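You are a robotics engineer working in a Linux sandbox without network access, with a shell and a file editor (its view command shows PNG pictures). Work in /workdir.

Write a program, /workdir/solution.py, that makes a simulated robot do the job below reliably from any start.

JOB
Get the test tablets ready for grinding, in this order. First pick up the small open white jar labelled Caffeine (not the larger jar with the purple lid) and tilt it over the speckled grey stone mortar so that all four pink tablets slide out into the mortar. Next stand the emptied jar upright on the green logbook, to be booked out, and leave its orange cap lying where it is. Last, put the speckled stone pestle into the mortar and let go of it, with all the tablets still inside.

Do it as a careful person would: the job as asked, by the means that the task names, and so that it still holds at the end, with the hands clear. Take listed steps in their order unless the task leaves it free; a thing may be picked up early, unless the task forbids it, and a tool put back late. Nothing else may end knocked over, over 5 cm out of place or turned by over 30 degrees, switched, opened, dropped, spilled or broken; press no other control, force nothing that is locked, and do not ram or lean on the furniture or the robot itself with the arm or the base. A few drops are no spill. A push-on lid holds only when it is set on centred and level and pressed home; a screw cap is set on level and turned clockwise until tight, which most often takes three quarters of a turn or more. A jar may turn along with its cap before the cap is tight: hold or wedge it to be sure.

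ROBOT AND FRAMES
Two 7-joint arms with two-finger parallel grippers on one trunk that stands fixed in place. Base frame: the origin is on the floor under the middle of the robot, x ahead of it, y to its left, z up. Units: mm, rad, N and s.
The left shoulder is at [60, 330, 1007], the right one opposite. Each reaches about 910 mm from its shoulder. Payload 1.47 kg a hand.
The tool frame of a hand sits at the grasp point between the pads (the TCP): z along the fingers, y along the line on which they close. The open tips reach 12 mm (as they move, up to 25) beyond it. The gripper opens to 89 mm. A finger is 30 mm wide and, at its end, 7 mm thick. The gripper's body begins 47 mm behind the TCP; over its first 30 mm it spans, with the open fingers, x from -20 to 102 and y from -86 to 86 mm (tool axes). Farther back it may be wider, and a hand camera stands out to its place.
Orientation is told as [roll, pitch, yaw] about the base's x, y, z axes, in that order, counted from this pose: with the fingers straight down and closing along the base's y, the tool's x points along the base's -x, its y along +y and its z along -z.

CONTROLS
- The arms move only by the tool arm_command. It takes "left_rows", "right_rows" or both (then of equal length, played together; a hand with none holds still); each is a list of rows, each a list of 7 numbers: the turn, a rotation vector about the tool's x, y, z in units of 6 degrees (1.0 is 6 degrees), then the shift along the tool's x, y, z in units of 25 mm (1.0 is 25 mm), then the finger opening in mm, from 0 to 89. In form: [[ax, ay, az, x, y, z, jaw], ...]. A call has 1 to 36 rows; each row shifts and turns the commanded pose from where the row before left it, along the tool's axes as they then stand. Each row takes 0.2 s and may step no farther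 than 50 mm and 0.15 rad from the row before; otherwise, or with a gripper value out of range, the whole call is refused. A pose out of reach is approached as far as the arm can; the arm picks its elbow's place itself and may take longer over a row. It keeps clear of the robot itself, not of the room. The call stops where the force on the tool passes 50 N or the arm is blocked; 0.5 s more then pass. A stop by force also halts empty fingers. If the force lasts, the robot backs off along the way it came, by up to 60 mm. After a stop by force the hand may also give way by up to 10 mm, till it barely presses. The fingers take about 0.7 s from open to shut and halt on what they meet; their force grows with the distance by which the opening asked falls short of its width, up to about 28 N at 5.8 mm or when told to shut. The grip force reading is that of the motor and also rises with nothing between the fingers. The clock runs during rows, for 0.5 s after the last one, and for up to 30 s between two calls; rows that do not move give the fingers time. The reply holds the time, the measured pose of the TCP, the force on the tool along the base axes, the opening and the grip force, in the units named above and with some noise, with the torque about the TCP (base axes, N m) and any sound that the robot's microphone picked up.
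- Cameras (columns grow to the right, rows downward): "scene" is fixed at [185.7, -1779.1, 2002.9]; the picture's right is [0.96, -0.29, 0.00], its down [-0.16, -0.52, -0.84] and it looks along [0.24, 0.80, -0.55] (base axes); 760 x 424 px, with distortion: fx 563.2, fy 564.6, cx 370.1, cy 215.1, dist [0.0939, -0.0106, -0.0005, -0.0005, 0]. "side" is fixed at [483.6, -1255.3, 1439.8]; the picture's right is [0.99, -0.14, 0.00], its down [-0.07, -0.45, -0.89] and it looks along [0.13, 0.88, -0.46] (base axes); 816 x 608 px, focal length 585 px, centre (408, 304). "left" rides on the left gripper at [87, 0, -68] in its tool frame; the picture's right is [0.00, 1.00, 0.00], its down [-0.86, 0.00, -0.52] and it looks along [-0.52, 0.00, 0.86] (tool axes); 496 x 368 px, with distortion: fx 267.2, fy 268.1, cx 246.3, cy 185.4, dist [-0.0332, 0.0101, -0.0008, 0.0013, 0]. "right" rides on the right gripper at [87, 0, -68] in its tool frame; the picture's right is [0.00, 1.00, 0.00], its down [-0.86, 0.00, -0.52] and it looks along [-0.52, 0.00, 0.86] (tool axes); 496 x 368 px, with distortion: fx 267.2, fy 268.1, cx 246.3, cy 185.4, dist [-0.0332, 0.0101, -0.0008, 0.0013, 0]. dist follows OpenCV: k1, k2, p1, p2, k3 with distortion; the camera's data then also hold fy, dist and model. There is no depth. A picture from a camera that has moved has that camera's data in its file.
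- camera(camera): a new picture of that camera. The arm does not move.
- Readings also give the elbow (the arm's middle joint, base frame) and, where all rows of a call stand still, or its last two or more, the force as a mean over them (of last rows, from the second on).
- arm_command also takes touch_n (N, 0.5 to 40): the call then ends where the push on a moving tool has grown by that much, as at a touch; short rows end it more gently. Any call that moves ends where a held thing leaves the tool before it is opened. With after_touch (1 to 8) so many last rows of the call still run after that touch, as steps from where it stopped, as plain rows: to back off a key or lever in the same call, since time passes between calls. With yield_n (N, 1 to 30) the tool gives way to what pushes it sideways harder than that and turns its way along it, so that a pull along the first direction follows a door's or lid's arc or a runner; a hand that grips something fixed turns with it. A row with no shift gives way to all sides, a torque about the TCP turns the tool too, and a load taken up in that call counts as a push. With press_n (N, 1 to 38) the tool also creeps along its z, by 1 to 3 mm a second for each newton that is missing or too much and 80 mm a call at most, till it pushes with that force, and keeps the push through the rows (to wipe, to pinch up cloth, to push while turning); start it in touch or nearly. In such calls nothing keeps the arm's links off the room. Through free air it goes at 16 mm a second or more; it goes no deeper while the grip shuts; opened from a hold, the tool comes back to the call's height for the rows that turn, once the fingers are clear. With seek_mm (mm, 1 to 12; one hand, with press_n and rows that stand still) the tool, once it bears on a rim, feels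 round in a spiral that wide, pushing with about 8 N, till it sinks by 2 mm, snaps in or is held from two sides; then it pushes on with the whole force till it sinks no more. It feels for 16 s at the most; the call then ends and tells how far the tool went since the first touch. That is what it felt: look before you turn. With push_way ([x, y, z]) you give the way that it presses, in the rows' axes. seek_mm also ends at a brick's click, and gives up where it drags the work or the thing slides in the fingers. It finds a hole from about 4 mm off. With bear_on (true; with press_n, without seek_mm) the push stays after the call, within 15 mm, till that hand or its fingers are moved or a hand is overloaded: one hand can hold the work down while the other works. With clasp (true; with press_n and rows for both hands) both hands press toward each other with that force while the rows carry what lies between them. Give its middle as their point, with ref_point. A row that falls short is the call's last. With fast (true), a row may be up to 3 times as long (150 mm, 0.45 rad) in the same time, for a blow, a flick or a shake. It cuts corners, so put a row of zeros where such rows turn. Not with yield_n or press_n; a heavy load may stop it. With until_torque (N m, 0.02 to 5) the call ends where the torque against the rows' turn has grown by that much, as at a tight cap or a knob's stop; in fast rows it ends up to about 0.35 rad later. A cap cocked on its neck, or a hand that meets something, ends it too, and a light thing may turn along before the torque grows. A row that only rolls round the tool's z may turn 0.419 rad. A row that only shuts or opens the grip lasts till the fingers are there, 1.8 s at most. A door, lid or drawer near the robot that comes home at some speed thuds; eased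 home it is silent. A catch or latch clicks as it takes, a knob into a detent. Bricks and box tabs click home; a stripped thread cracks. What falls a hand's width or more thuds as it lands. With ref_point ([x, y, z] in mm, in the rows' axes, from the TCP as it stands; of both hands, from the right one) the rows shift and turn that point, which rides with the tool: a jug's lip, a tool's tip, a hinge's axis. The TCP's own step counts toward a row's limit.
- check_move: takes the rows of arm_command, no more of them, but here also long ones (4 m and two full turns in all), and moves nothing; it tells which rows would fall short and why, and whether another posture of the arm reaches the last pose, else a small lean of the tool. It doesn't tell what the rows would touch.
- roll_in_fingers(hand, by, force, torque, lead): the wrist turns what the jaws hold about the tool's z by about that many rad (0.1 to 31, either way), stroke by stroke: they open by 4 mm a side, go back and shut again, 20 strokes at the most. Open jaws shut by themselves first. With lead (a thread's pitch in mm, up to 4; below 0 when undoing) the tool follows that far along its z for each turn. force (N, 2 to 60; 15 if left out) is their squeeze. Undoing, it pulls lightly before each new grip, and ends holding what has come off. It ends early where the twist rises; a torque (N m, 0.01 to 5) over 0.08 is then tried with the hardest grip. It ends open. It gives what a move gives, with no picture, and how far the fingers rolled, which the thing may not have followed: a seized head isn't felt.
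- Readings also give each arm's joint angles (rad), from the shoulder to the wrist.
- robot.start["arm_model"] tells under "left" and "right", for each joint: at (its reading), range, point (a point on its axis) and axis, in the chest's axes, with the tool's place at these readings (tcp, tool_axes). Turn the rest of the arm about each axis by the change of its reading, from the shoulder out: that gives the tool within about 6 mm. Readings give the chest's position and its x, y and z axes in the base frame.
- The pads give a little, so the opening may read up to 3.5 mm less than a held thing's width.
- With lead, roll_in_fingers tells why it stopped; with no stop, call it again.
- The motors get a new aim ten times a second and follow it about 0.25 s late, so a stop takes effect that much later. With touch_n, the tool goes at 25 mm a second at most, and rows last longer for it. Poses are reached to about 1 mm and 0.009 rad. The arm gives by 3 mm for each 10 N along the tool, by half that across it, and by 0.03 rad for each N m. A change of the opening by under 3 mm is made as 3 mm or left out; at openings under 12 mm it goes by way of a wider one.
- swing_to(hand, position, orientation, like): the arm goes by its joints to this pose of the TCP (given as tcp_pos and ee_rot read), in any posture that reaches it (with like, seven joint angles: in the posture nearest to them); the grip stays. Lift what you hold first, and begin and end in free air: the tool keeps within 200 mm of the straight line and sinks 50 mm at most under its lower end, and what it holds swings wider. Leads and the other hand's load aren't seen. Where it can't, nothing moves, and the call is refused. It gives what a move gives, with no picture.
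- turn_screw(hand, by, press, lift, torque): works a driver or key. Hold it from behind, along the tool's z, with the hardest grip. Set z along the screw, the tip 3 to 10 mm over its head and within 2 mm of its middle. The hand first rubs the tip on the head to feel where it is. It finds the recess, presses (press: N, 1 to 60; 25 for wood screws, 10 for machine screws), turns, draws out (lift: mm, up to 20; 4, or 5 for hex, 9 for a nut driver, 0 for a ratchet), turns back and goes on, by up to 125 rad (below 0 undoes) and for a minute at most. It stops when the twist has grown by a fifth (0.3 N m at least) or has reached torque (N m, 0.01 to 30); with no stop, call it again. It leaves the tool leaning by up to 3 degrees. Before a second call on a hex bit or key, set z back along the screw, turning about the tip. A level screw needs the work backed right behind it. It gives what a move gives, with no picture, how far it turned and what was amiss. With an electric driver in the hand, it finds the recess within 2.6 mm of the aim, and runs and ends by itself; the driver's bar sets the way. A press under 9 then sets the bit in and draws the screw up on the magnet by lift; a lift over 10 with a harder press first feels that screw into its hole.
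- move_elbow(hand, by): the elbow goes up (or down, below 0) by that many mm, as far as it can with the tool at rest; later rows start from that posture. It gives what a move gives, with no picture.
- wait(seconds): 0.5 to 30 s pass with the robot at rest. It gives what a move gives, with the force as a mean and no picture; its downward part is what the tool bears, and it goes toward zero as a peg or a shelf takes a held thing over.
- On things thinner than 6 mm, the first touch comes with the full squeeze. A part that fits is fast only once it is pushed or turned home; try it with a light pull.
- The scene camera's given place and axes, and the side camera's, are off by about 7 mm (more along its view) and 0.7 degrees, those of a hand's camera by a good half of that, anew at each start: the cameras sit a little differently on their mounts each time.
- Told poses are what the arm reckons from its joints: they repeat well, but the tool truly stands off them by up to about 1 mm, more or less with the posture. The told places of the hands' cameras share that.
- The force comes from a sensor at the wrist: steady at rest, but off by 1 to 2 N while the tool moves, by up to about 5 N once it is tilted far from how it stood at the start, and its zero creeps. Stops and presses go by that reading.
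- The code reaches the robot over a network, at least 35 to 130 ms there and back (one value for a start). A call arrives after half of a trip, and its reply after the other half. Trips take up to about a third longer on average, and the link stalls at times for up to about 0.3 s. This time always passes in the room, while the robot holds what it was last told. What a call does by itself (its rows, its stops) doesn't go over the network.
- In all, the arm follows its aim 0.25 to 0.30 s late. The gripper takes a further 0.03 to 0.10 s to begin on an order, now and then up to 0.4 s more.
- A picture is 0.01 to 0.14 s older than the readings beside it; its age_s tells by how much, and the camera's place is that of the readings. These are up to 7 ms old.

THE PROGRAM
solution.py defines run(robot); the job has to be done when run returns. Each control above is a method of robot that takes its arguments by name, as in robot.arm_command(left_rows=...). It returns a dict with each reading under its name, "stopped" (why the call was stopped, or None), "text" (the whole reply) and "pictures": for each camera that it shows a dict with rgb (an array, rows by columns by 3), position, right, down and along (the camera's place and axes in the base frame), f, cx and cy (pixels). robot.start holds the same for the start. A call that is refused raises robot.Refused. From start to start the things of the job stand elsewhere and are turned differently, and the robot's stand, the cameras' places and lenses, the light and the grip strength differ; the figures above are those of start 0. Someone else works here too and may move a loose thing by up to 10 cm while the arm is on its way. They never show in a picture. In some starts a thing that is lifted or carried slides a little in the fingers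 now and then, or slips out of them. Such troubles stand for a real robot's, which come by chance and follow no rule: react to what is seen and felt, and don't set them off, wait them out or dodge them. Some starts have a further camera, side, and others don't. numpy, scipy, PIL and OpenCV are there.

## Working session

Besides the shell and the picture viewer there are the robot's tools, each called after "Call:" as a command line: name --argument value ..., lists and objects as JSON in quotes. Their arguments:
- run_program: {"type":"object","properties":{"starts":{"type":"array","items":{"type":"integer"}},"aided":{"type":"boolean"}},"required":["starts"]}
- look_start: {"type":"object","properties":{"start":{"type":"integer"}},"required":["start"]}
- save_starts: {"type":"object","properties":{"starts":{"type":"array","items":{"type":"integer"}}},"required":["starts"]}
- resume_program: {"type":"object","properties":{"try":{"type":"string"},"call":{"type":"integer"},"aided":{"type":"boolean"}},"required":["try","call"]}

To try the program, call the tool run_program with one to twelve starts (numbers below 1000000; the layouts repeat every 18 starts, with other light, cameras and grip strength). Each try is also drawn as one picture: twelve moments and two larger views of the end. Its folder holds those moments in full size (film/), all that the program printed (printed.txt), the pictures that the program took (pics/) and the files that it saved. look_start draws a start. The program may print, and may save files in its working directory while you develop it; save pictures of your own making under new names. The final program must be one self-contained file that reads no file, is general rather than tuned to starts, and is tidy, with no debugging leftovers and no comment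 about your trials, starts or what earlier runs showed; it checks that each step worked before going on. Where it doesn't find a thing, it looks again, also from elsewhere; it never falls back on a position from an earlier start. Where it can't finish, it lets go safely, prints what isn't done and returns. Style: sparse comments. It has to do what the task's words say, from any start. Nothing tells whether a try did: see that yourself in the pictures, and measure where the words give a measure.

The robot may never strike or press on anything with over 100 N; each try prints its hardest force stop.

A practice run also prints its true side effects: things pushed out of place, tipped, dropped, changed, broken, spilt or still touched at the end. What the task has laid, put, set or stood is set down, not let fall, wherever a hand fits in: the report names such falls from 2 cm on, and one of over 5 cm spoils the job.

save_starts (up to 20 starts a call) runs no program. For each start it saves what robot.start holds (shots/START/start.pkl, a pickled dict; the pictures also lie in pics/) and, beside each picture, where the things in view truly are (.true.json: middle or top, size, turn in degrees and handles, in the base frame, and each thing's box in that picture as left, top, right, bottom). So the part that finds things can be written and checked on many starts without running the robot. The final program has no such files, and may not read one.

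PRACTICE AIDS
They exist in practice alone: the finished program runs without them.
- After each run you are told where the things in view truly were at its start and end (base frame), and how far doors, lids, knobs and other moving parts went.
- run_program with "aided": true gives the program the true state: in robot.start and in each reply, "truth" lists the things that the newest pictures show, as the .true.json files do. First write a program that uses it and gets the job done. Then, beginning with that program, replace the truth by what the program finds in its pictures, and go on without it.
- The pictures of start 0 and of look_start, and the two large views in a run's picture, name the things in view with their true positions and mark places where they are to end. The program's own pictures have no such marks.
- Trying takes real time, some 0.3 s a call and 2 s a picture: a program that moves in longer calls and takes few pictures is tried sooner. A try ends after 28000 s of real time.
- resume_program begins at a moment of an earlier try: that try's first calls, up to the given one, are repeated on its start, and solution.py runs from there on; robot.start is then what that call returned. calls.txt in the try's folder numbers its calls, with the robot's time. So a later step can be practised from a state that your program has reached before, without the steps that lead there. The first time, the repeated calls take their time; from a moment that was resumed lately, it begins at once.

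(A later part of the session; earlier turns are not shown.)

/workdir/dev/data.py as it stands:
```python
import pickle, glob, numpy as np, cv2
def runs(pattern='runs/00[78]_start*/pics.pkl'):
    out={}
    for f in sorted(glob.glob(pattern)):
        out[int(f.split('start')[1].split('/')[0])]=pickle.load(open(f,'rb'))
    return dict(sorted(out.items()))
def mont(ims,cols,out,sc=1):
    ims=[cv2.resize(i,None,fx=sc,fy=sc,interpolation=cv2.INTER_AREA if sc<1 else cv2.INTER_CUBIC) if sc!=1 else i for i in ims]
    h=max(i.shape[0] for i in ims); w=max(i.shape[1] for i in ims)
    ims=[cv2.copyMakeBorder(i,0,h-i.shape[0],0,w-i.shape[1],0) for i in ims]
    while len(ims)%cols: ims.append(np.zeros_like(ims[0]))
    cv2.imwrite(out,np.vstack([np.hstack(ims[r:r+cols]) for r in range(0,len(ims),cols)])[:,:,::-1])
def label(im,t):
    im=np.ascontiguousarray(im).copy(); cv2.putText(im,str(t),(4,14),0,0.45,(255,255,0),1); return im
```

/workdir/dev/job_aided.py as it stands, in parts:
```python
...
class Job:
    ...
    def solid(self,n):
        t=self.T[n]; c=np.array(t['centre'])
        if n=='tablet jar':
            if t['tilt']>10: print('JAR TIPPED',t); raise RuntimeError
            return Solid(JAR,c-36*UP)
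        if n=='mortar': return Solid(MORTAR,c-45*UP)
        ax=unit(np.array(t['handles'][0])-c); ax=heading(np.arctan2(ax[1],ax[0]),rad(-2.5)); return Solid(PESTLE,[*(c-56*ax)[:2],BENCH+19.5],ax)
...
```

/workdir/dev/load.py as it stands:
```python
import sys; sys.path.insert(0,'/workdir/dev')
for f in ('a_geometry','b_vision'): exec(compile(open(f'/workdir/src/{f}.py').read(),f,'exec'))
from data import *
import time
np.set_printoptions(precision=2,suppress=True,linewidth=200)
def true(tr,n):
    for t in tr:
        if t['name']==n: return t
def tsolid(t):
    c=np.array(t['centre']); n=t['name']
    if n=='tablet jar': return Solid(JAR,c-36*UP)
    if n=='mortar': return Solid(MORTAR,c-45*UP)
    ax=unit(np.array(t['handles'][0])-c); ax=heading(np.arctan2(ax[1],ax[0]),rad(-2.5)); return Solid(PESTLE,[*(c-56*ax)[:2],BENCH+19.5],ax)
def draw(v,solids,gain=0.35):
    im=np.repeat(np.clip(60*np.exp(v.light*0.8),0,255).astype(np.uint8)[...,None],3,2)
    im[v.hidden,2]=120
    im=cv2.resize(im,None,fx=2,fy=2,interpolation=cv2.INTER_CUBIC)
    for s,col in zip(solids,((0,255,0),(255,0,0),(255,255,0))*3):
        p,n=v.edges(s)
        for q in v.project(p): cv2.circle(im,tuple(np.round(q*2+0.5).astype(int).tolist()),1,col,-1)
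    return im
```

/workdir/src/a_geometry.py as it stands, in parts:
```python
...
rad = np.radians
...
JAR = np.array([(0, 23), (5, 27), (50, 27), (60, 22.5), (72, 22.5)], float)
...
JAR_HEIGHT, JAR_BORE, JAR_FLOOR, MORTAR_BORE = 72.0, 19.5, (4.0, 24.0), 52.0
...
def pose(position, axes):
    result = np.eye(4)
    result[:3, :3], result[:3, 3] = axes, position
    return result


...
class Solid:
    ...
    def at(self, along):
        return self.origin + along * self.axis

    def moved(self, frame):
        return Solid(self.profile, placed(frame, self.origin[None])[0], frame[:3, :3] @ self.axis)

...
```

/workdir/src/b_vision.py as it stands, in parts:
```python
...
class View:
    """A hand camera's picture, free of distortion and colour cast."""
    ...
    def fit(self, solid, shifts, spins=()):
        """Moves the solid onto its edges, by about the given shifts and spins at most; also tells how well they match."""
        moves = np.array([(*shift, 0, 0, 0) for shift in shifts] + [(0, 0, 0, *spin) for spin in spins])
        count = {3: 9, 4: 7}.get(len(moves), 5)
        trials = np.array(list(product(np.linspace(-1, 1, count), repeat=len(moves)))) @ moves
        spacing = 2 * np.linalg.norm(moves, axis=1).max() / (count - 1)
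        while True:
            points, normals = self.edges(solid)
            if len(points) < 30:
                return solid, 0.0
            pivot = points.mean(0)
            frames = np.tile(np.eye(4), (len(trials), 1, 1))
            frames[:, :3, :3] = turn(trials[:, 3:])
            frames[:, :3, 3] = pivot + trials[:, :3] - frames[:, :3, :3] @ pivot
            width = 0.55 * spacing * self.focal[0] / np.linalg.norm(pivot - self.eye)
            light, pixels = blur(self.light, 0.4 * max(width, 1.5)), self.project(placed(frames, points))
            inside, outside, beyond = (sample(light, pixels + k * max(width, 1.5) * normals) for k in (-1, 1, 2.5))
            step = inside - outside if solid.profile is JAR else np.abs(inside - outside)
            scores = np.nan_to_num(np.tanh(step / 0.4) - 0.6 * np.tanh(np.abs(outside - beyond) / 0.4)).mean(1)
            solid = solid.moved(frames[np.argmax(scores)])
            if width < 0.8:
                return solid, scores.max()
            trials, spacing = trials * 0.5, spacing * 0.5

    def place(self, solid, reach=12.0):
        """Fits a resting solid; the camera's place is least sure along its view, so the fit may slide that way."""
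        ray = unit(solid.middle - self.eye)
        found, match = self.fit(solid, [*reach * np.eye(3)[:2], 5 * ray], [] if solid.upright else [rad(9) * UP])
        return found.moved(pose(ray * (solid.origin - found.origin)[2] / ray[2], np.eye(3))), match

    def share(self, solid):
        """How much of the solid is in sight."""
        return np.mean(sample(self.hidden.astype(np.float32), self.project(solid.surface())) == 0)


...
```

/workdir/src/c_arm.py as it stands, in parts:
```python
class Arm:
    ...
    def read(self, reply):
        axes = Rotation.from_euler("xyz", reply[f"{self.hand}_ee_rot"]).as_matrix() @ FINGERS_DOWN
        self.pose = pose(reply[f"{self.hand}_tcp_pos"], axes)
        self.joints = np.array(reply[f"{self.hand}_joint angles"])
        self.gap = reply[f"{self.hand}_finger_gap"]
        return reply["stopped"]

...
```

```bash
cd /workdir; cat > /tmp/a.py <<'EOF'
exec(open('/workdir/dev/load.py').read())
D=runs(); rng=np.random.default_rng(0)
def mk(p,off=None):
    c=dict(p[4]); 
    if off is not None: c['position']=np.array(c['position'])+p[2][:3,:3]@off
    return View(c,p[2],p[3])
for s,P in D.items():
    if s==16: continue
    out=[]; load=None
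    for p in P[5:]:
        tag,hand,T,gap,c,tr=p
        if hand!='right': break
        t=true(tr,'tablet jar'); R=T[:3,:3]
        if tag=='approach':
            ts=tsolid(t); v=mk(p); f,m=v.place(ts.moved(pose([*rng.uniform(-8,8,2),0],np.eye(3)))); out.append(f"{m:.2f}{(R.T@(f.origin-ts.origin))[1:].round().astype(int)}")
        elif tag=='taken':
            v=mk(p); v.hidden[:]=False; ts=tsolid(t); f,m=v.fit(ts,9*R.T); off=R.T@(ts.origin-f.origin); load=ts.moved(np.linalg.inv(T)); out.append(f"| {m:.2f} off{off.round().astype(int)}")
        elif tag in('lifted','mortar','over','rolled','back','upright','book','above book'):
            v=mk(p,off); v.hidden[:]=False; f,m=v.fit(load.moved(T),[16*R[:,0],16*R[:,2]],[rad(16)*R[:,1]]); 
            e=np.linalg.norm(f.middle-t['centre']); tl=np.degrees(np.arccos(f.axis[2]))
            out.append(f"{tag[:2]} {m:.2f} {e:.0f} {tl:.0f}/{t['tilt']}")
            if m>0.3: load=f.moved(np.linalg.inv(T))
    print(s,' '.join(out))
EOF
python3 /tmp/a.py
```

```text
0 0.75[-4  0] 0.74[-3 -2] 0.57[-3 -2] | 0.62 off[-1  2  3] li 0.67 1 2/0 mo 0.31 6 6/0 ov 0.53 1 0/0 ro 0.15 5 118/124 ba 0.18 2 126/124 up 0.41 2 0/1 bo 0.52 1 0/0 ab 0.56 1 2/0
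1 0.73[-1  4] 0.74[-2  4] 0.65[-3  4] | 0.67 off[-1  3 -6] li 0.66 1 0/0 mo 0.55 1 3/0 ov 0.61 1 1/0 ro 0.08 4 116/124 ba 0.07 10 125/124 up 0.33 7 6/11 bo 0.40 2 11/11 ab 0.50 1 11/11
2 0.74[-2  3] 0.79[-2  2] 0.69[-3  3] | 0.70 off[ 5  2 -9] li 0.69 1 0/0 mo 0.34 12 17/0 ov 0.36 12 19/0 ro 0.15 8 124/124 ba 0.14 10 116/124 up 0.39 11 18/0 bo 0.35 12 17/0 ab 0.35 11 18/0
3 0.74[1 0] 0.71[0 1] 0.61[1 1] | 0.64 off[-1 -1  0] li 0.61 1 1/0 mo 0.41 4 3/0 ov 0.63 1 1/0 ro 0.05 8 126/124 ba 0.08 8 127/124 up 0.59 1 1/0 bo 0.44 4 2/0 ab 0.61 2 1/0
4 0.77[1 2] 0.75[2 1] 0.56[ 2 -1] | 0.63 off[-4 -2  4] li 0.71 1 7/6 mo 0.67 1 7/5 ov 0.72 1 8/7 ro 0.08 12 117/109 ba 0.10 20 114/109 up 0.53 1 18/17 bo 0.48 2 18/17 ab 0.43 2 18/17
5 0.75[-3 -4] 0.59[-3 -3] 0.51[-2 -4] | 0.63 off[-6  2 11] li 0.64 0 1/0 mo 0.58 0 1/0 ov 0.64 0 1/0 ro 0.09 13 117/124 ba 0.02 13 119/124 up 0.64 1 1/1 bo 0.38 2 4/4 ab 0.65 1 4/4
6 0.71[ 1 -3] 0.69[ 2 -2] 0.56[ 1 -4] | 0.63 off[-4 -1 10] li 0.59 1 0/0 mo 0.60 1 1/0 ov 0.63 0 1/0 ro 0.38 1 122/123 ba 0.41 0 121/123 up 0.61 0 0/0 bo 0.35 3 1/0 ab 0.28 5 4/0
7 0.74[ 1 -3] 0.71[ 3 -3] 0.62[ 3 -2] | 0.65 off[ 6 -2 -2] li 0.67 1 1/0 mo 0.39 2 1/1 ov 0.61 0 1/0 ro 0.12 3 102/125 ba 0.10 2 124/125 up 0.53 1 1/0 bo 0.41 1 0/0 ab 0.49 1 0/1
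8 0.79[4 4] 0.73[5 3] 0.65[5 5] | 0.63 off[ 1 -4 -7] li 0.62 1 1/1 mo 0.36 5 3/1 ov 0.39 1 1/1 ro 0.12 5 118/123 ba 0.10 4 110/123 up 0.39 1 3/4 bo 0.52 0 12/12 ab 0.53 1 12/12
9 0.65[-2  3] 0.61[-2  2] 0.56[-3  3] | 0.59 off[ 4  3 -8] li 0.58 1 0/0 mo 0.34 2 1/0 ov 0.54 1 1/0 ro 0.27 3 122/123 ba 0.23 1 122/123 up 0.42 2 1/1 bo 0.35 5 4/0 ab 0.50 2 1/0
10 0.77[ 2 -3] 0.71[ 2 -4] 0.52[ 2 -4] | 0.61 off[-1 -2  6] li 0.56 1 0/1 mo 0.52 2 1/0 ov 0.54 1 0/0 ro 0.07 13 124/123 ba 0.10 13 124/123 up 0.25 3 0/0 bo 0.24 6 7/0 ab 0.46 1 0/0
11 0.78[-3 -1] 0.79[-3 -2] 0.65[-2 -1] | 0.66 off[ 3  2 -1] li 0.66 1 6/7 mo 0.42 2 7/7 ov 0.54 4 7/7 ro 0.12 4 118/116 ba 0.09 7 117/117 up 0.55 1 6/6 bo 0.48 2 6/6 ab 0.63 1 7/7
12 0.70[ 1 -2] 0.70[ 0 -1] 0.57[ 0 -1] | 0.63 off[0 0 2] li 0.28 4 1/1 mo 0.60 3 3/2 ov 0.68 1 2/2 ro 0.18 8 114/115 ba 0.13 6 112/114 up 0.66 1 8/8
13 0.70[3 6] 0.70[3 5] 0.64[2 4] | 0.64 off[-4 -2 -2] li 0.56 0 0/0 mo 0.48 2 3/1 ov 0.54 1 2/2 ro 0.06 7 126/126 ba 0.07 7 126/126 up 0.57 1 3/3 bo 0.43 1 7/7 ab 0.35 1 7/7
14 0.80[1 3] 0.76[1 2] 0.60[1 1] | 0.58 off[-1 -1 -1] li 0.57 1 0/1 mo 0.52 1 1/0 ov 0.65 1 1/1 ro 0.02 10 117/123 ba 0.06 8 118/123 up 0.60 1 1/0 bo 0.31 6 8/1 ab 0.42 1 1/1
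15 0.82[-1  0] 0.77[-1  0] 0.59[-1 -1] | 0.64 off[-1  1  2] li 0.63 1 2/0 mo 0.35 1 1/0 ov 0.38 2 1/0 ro 0.07 10 124/123 ba 0.08 7 120/123 up 0.40 1 1/1 bo 0.23 7 6/1 ab 0.18 10 7/0
17 0.76[-1 -5] 0.72[-1 -5] 0.56[ 0 -3] | 0.58 off[4 0 1] li 0.56 1 3/0 mo 0.56 2 3/0 ov 0.35 3 0/0 ro 0.10 15 113/124 ba 0.04 11 123/123 up 0.57 2 2/0 bo 0.19 7 8/0 ab 0.37 1 0/0
```

```bash
cd /workdir; cat > /tmp/a.py <<'EOF'
exec(open('/workdir/dev/load.py').read())
D=runs(); rng=np.random.default_rng(0); ims=[]; ms=[]
def mk(p,off=None):
    c=dict(p[4]); 
    if off is not None: c['position']=np.array(c['position'])+p[2][:3,:3]@off
    return View(c,p[2],p[3])
for s,P in D.items():
    if s==16: continue
    out=[]; load=None
    for p in P[5:]:
        tag,hand,T,gap,c,tr=p
        if hand!='right': break
        t=true(tr,'tablet jar'); R=T[:3,:3]
        if tag=='taken':
            v=mk(p); v.hidden[:]=False; ts=tsolid(t); f,m=v.fit(ts,9*R.T); off=R.T@(ts.origin-f.origin); load=ts.moved(np.linalg.inv(T)); out.append(f"| {m:.2f} off{off.round().astype(int)}")
        elif tag in('lifted','mortar','over','upright','book','above book'):
            v=mk(p,off); v.hidden[:]=False; f,m=v.fit(load.moved(T),[16*R[:,0],3*R[:,1],16*R[:,2]],[rad(16)*R[:,1]]); 
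            e=np.linalg.norm(f.middle-t['centre']); tl=np.degrees(np.arccos(f.axis[2]))
            out.append(f"{tag[:2]} {m:.2f} {e:.0f} {tl:.0f}/{t['tilt']}")
            if m>0.3: load=f.moved(np.linalg.inv(T))
            if abs(tl-t['tilt'])>3 or m<0.45: ims.append(label(draw(v,[f])[290:,260:730],f'{s} {tag} {m:.2f}'))
    print(s,' '.join(out))
if ims: mont(ims[:12],4,'v/fit.png')
EOF
python3 /tmp/a.py
```

```text
0 | 0.62 off[-1  2  3] li 0.68 1 2/0 mo 0.64 1 2/0 ov 0.66 0 2/0 up 0.64 1 2/1 bo 0.63 1 3/0 ab 0.65 1 2/0
1 | 0.67 off[-1  3 -6] li 0.67 1 1/0 mo 0.54 1 3/0 ov 0.64 1 1/0 up 0.59 0 11/11 bo 0.55 1 12/11 ab 0.60 0 11/11
2 | 0.70 off[ 5  2 -9] li 0.69 1 0/0 mo 0.47 4 5/0 ov 0.49 4 6/0 up 0.45 6 10/0 bo 0.38 11 17/0 ab 0.38 11 18/0
3 | 0.64 off[-1 -1  0] li 0.64 1 1/0 mo 0.47 4 3/0 ov 0.47 4 6/0 up 0.62 1 0/0 bo 0.59 1 4/0 ab 0.65 1 1/0
4 | 0.63 off[-4 -2  4] li 0.72 1 7/6 mo 0.70 1 6/5 ov 0.75 1 8/7 up 0.56 1 18/17 bo 0.61 1 18/17 ab 0.61 1 18/17
5 | 0.63 off[-6  2 11] li 0.65 1 1/0 mo 0.63 0 1/0 ov 0.64 0 1/0 up 0.66 0 1/1 bo 0.68 1 5/4 ab 0.70 1 4/4
6 | 0.63 off[-4 -1 10] li 0.64 1 1/0 mo 0.60 1 1/0 ov 0.64 0 1/0 up 0.63 1 1/0 bo 0.62 1 1/0 ab 0.62 2 1/0
7 | 0.65 off[ 6 -2 -2] li 0.68 1 2/0 mo 0.65 0 2/1 ov 0.64 1 1/0 up 0.62 1 1/0 bo 0.52 3 3/0 ab 0.48 4 5/1
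8 | 0.63 off[ 1 -4 -7] li 0.51 5 5/1 mo 0.47 6 4/1 ov 0.59 2 1/1 up 0.48 7 13/4 bo 0.54 1 12/12 ab 0.58 1 11/12
9 | 0.59 off[ 4  3 -8] li 0.59 1 1/0 mo 0.58 1 1/0 ov 0.56 1 1/0 up 0.55 1 1/1 bo 0.47 2 1/0 ab 0.56 2 0/0
10 | 0.61 off[-1 -2  6] li 0.62 1 1/1 mo 0.59 1 1/0 ov 0.61 2 0/0 up 0.58 2 0/0 bo 0.61 1 0/0 ab 0.62 1 0/0
11 | 0.66 off[ 3  2 -1] li 0.66 1 7/7 mo 0.60 1 7/7 ov 0.61 3 7/7 up 0.56 1 6/6 bo 0.56 1 6/6 ab 0.63 1 7/7
12 | 0.63 off[0 0 2] li 0.63 1 1/1 mo 0.69 0 2/2 ov 0.69 1 2/2 up 0.69 1 8/8
13 | 0.64 off[-4 -2 -2] li 0.60 0 0/0 mo 0.53 2 3/1 ov 0.60 1 2/2 up 0.59 1 3/3 bo 0.53 2 10/7 ab 0.56 1 7/7
14 | 0.58 off[-1 -1 -1] li 0.62 1 1/1 mo 0.61 1 0/0 ov 0.65 0 1/1 up 0.64 1 0/0 bo 0.55 2 2/1 ab 0.63 1 1/1
15 | 0.64 off[-1  1  2] li 0.65 1 2/0 mo 0.59 2 3/0 ov 0.60 1 0/0 up 0.59 1 0/1 bo 0.63 2 2/1 ab 0.62 2 2/0
17 | 0.58 off[4 0 1] li 0.61 1 2/0 mo 0.53 2 1/0 ov 0.61 1 1/0 up 0.59 2 3/0 bo 0.65 2 2/0 ab 0.63 3 3/0
```

```bash
cd /workdir; python3 - <<'EOF'
s=open('/workdir/src/b_vision.py').read()
s=s.replace("pivot = points.mean(0)","pivot = solid.at(JAR_HEIGHT) if solid.profile is JAR and solid.upright else points.mean(0)")
s=s.replace("trials, spacing = trials * 0.5, spacing * 0.5","trials, spacing = trials * np.repeat([0.5, 0.75], 3), spacing * 0.5")
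s=s.replace("np.tanh(step / 0.4) - 0.6 * np.tanh(np.abs(outside - beyond) / 0.4)","np.tanh(step / 0.3) - 0.6 * np.tanh(np.abs(outside - beyond) / 0.3)")
open('/workdir/src/b_vision.py','w').write(s)
EOF
time python3 /tmp/a.py
```

```text
0 | 0.63 off[-1  2  3] li 0.70 1 3/0 mo 0.65 1 1/0 ov 0.66 0 1/0 up 0.64 1 1/1 bo 0.63 1 2/0 ab 0.66 1 1/0
1 | 0.70 off[-1  3 -6] li 0.69 0 0/0 mo 0.54 1 2/0 ov 0.63 1 0/0 up 0.62 1 12/11 bo 0.59 2 11/11 ab 0.61 1 11/11
2 | 0.69 off[ 5  2 -9] li 0.69 1 0/0 mo 0.48 4 5/0 ov 0.67 1 0/0 up 0.67 1 0/0 bo 0.55 1 0/0 ab 0.73 0 0/0
3 | 0.66 off[-1 -1  0] li 0.63 1 1/0 mo 0.51 1 2/0 ov 0.63 1 2/0 up 0.62 0 1/0 bo 0.58 0 3/0 ab 0.67 2 0/0
4 | 0.65 off[-4 -2  4] li 0.74 1 7/6 mo 0.72 1 7/5 ov 0.79 1 8/7 up 0.60 1 18/17 bo 0.64 1 18/17 ab 0.61 1 16/17
5 | 0.67 off[-6  2 11] li 0.66 1 0/0 mo 0.65 1 0/0 ov 0.68 1 1/0 up 0.69 1 0/1 bo 0.72 1 4/4 ab 0.75 1 4/4
6 | 0.67 off[-4 -1 10] li 0.66 1 0/0 mo 0.63 1 1/0 ov 0.67 0 1/0 up 0.65 1 1/0 bo 0.67 1 1/0 ab 0.66 2 1/0
7 | 0.68 off[ 6 -2 -1] li 0.69 1 2/0 mo 0.65 1 3/1 ov 0.65 1 2/0 up 0.63 1 1/0 bo 0.57 1 0/0 ab 0.65 1 1/1
8 | 0.65 off[ 1 -4 -7] li 0.66 1 1/1 mo 0.49 6 5/1 ov 0.59 2 0/1 up 0.52 7 14/4 bo 0.59 1 12/12 ab 0.60 1 12/12
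9 | 0.61 off[ 4  3 -8] li 0.59 1 0/0 mo 0.60 1 0/0 ov 0.57 1 0/0 up 0.57 1 0/1 bo 0.50 2 1/0 ab 0.60 2 1/0
10 | 0.65 off[-1 -2  6] li 0.65 1 1/1 mo 0.61 2 1/0 ov 0.65 2 1/0 up 0.60 2 1/0 bo 0.66 0 1/0 ab 0.65 1 1/0
11 | 0.69 off[ 3  2 -1] li 0.68 1 6/7 mo 0.60 1 6/7 ov 0.62 3 6/7 up 0.59 1 6/6 bo 0.59 1 6/6 ab 0.66 1 7/7
12 | 0.68 off[0 0 2] li 0.64 1 0/1 mo 0.70 0 2/2 ov 0.71 0 3/2 up 0.69 1 8/8
13 | 0.68 off[-4 -2 -2] li 0.62 0 1/0 mo 0.55 2 3/1 ov 0.62 1 2/2 up 0.58 1 4/3 bo 0.54 0 8/7 ab 0.57 1 8/7
14 | 0.60 off[-1 -1 -1] li 0.63 1 1/1 mo 0.64 1 0/0 ov 0.66 1 2/1 up 0.67 1 0/0 bo 0.54 1 1/1 ab 0.65 1 1/1
15 | 0.67 off[-1  1  2] li 0.67 1 0/0 mo 0.59 2 3/0 ov 0.63 1 1/0 up 0.62 1 1/1 bo 0.61 2 1/1 ab 0.64 2 2/0
17 | 0.62 off[4 0 1] li 0.65 1 0/0 mo 0.57 1 0/0 ov 0.62 0 0/0 up 0.60 0 0/0 bo 0.65 2 2/0 ab 0.63 2 2/0
real	0m47.615s
user	0m44.890s
sys	0m6.946s
```

```bash
cd /workdir; cat > /tmp/a.py <<'EOF'
exec(open('/workdir/dev/load.py').read())
D=runs(); rng=np.random.default_rng(0); ims=[]; ms=[]
def mk(p,off=None,load=None):
    c=dict(p[4]); 
    if off is not None: c['position']=np.array(c['position'])+p[2][:3,:3]@off
    return View(c,p[2],p[3],load)
jit=lambda s:s.moved(pose([*rng.uniform(-8,8,2),0],np.eye(3)))
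for s,P in D.items():
    if s==16: continue
    out=[]; load=None
    for p in P[5:]:
        tag,hand,T,gap,c,tr=p; R=T[:3,:3]
        if hand=='right':
            if tag=='taken': v=mk(p); v.hidden[:]=False; ts=tsolid(true(tr,'tablet jar')); f,m=v.fit(ts,9*R.T); off=R.T@(ts.origin-f.origin); load=ts.moved(np.linalg.inv(T))
            if tag=='mortar':
                v=mk(p,off,load); ts=tsolid(true(tr,'mortar')); f,m=v.place(jit(ts)); out.append(f"M {v.share(ts):.2f} {m:.2f}{(f.origin-ts.origin)[:2].round().astype(int)} |")
            continue
        t=true(tr,'pestle')
        if not t: out.append('none'); continue
        if tag=='approach':
            ts=tsolid(t); v=mk(p); f,m=v.place(jit(ts)); out.append(f"{m:.2f}{(R.T@(f.middle-ts.middle))[:2].round().astype(int)}")
        elif tag=='taken':
            v=mk(p); v.hidden[:]=False; ts=tsolid(t); f,m=v.fit(ts,9*R.T); off=R.T@(ts.origin-f.origin); load=ts.moved(np.linalg.inv(T)); out.append(f"| {m:.2f} off{off.round().astype(int)}")
            if s in (0,4): ims.append(label(draw(v,[f])[:,260:730],f'{s} {tag} {m:.2f}'))
        elif tag in('lifted','over mortar','seated'):
            v=mk(p,off); v.hidden[:]=False; f,m=v.fit(load.moved(T),[16*R[:,0],3*R[:,1],16*R[:,2]],[rad(16)*R[:,1]]); 
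            e=np.linalg.norm(f.middle-t['centre']); tl=np.degrees(np.arcsin(f.axis[2]))
            out.append(f"{tag[:2]} {m:.2f} {e:.0f} {tl:.0f}/{t['tilt']-2.5:.0f}")
            if m>0.3: load=f.moved(np.linalg.inv(T))
            if s in (0,4): ims.append(label(draw(v,[f])[:,260:730],f'{s} {tag} {m:.2f}'))
        elif tag=='final':
            v=mk(p); ts=tsolid(true(tr,'mortar')); f,m=v.place(jit(ts)); out.append(f"M {m:.2f}{(f.origin-ts.origin)[:2].round().astype(int)}")
    print(s,' '.join(out))
if ims: mont(ims[:12],4,'v/fit.png')
EOF
python3 /tmp/a.py
```

```text
0 M 0.22 0.94[-1  2] | 0.87[-4 -2] 0.76[ 2 -2] 0.45[ 1 -2] | 0.51 off[ 1  3 -1] li 0.54 21 14/-2 ov 0.55 3 51/56 se 0.54 2 52/54 M 0.89[1 0]
1 M 0.14 0.95[ 0 -2] | 0.82[-4  0] 0.70[-3  1] 0.67[-5  1] | 0.62 off[ 1 -1  6]
2 M 0.23 0.93[0 0] | 0.82[1 1] 0.78[1 1] 0.74[2 1] | 0.57 off[-2 -1  2] li 0.64 7 4/-2 ov 0.44 26 81/56 se 0.45 42 82/56 M 0.76[ 1 -1]
3 M 0.22 0.93[-2 -1] | 0.60[9 1] 0.48[-5  2] 0.42[13 -4] | 0.46 off[-7 -2  5] li 0.67 5 1/-2 ov 0.68 5 61/56 se 0.61 3 61/54 M 0.48[ 4 -5]
4 M 0.22 0.87[1 1] | 0.83[-1  4] 0.78[-1  4] 0.55[-4  5] | 0.60 off[ 0 -5 -1] li 0.63 8 6/-2 ov 0.61 8 65/56 se 0.56 7 64/56 M 0.86[1 0]
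5 M 0.19 0.93[-2  0] | 0.72[ 1 -2] 0.80[ 1 -2] 0.72[ 0 -3] | 0.54 off[-2  2  1] li 0.53 9 -2/-2 ov 0.47 8 64/58 se 0.48 13 73/58 M 0.88[3 1]
6 M 0.15 0.91[1 1] | 0.87[-6 -4] 0.84[-6 -4] 0.72[-3 -4] | 0.53 off[ 5  5 -5] li 0.59 3 0/-2 ov 0.68 3 57/56 se 0.64 3 58/56 M 0.84[0 5]
7 M 0.30 0.93[-1  1] | 0.84[-2  1] 0.75[-4  1] 0.62[-2  1] | 0.63 off[ 2 -1  2] li 0.63 4 -2/-2 ov 0.57 6 60/56 se 0.58 10 63/54 M 0.87[-2  0]
8 M 0.16 0.94[-1  0] | 0.82[-3 -1] 0.81[ 1 -1] 0.58[3 0] | 0.53 off[  5   0 -14] li 0.58 5 8/-2 ov 0.54 5 66/56 se 0.54 5 65/56 M 0.76[0 1]
9 M 0.16 0.92[0 0] | 0.86[0 0] 0.85[-1  0] 0.82[0 1] | 0.64 off[ 2 -1 -3] li 0.66 7 5/-2 ov 0.53 9 64/56 se 0.60 8 63/56 M 0.89[0 1]
10 M 0.24 0.94[0 1] | 0.79[-2  0] 0.67[-4  1] 0.41[-1  2] | 0.44 off[  7   3 -10] li 0.44 3 -2/-2 ov 0.47 3 57/56 se 0.44 4 53/54 M 0.64[-2 -2]
11 M 0.19 0.95[-1  1] | 0.84[-1  1] 0.63[2 1] 0.76[-1  1] 0.63[2 2] 0.54[-1  4] | 0.49 off[ 3 -2 -9]
12 M 0.19 0.91[0 0] |
13 M 0.07 0.87[3 0] | 0.82[ 3 -2] 0.78[ 2 -1] 0.74[ 5 -1] | 0.58 off[ 1  1 -6] li 0.67 10 10/-2 ov 0.49 15 74/56 se 0.52 20 79/56 M 0.89[3 0]
14 M 0.14 0.95[0 1] | 0.85[ 4 -3] 0.81[ 6 -3] 0.77[ 7 -3] | 0.67 off[-3  3 -1] li 0.55 6 -0/-2 ov 0.59 4 57/56 se 0.52 13 66/54 M 0.86[ 6 -1]
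15 M 0.15 0.77[0 0] | 0.88[ 5 -1] 0.69[8 1] 0.74[1 1] | 0.65 off[-5 -1  4] li 0.67 5 1/-2 ov 0.44 37 79/56 se 0.41 46 86/54 M 0.74[ 3 -1]
17 M 0.24 0.89[-3  0] | 0.77[0 0] 0.64[-16   2] 0.77[ 1 -2] 0.80[ 0 -2] 0.67[ 2 -2] 0.62[ 1 -2] | 0.38 off[ 12   1 -10] li 0.38 3 27/106 ov 0.41 11 29/108 se 0.38 8 43/106
```

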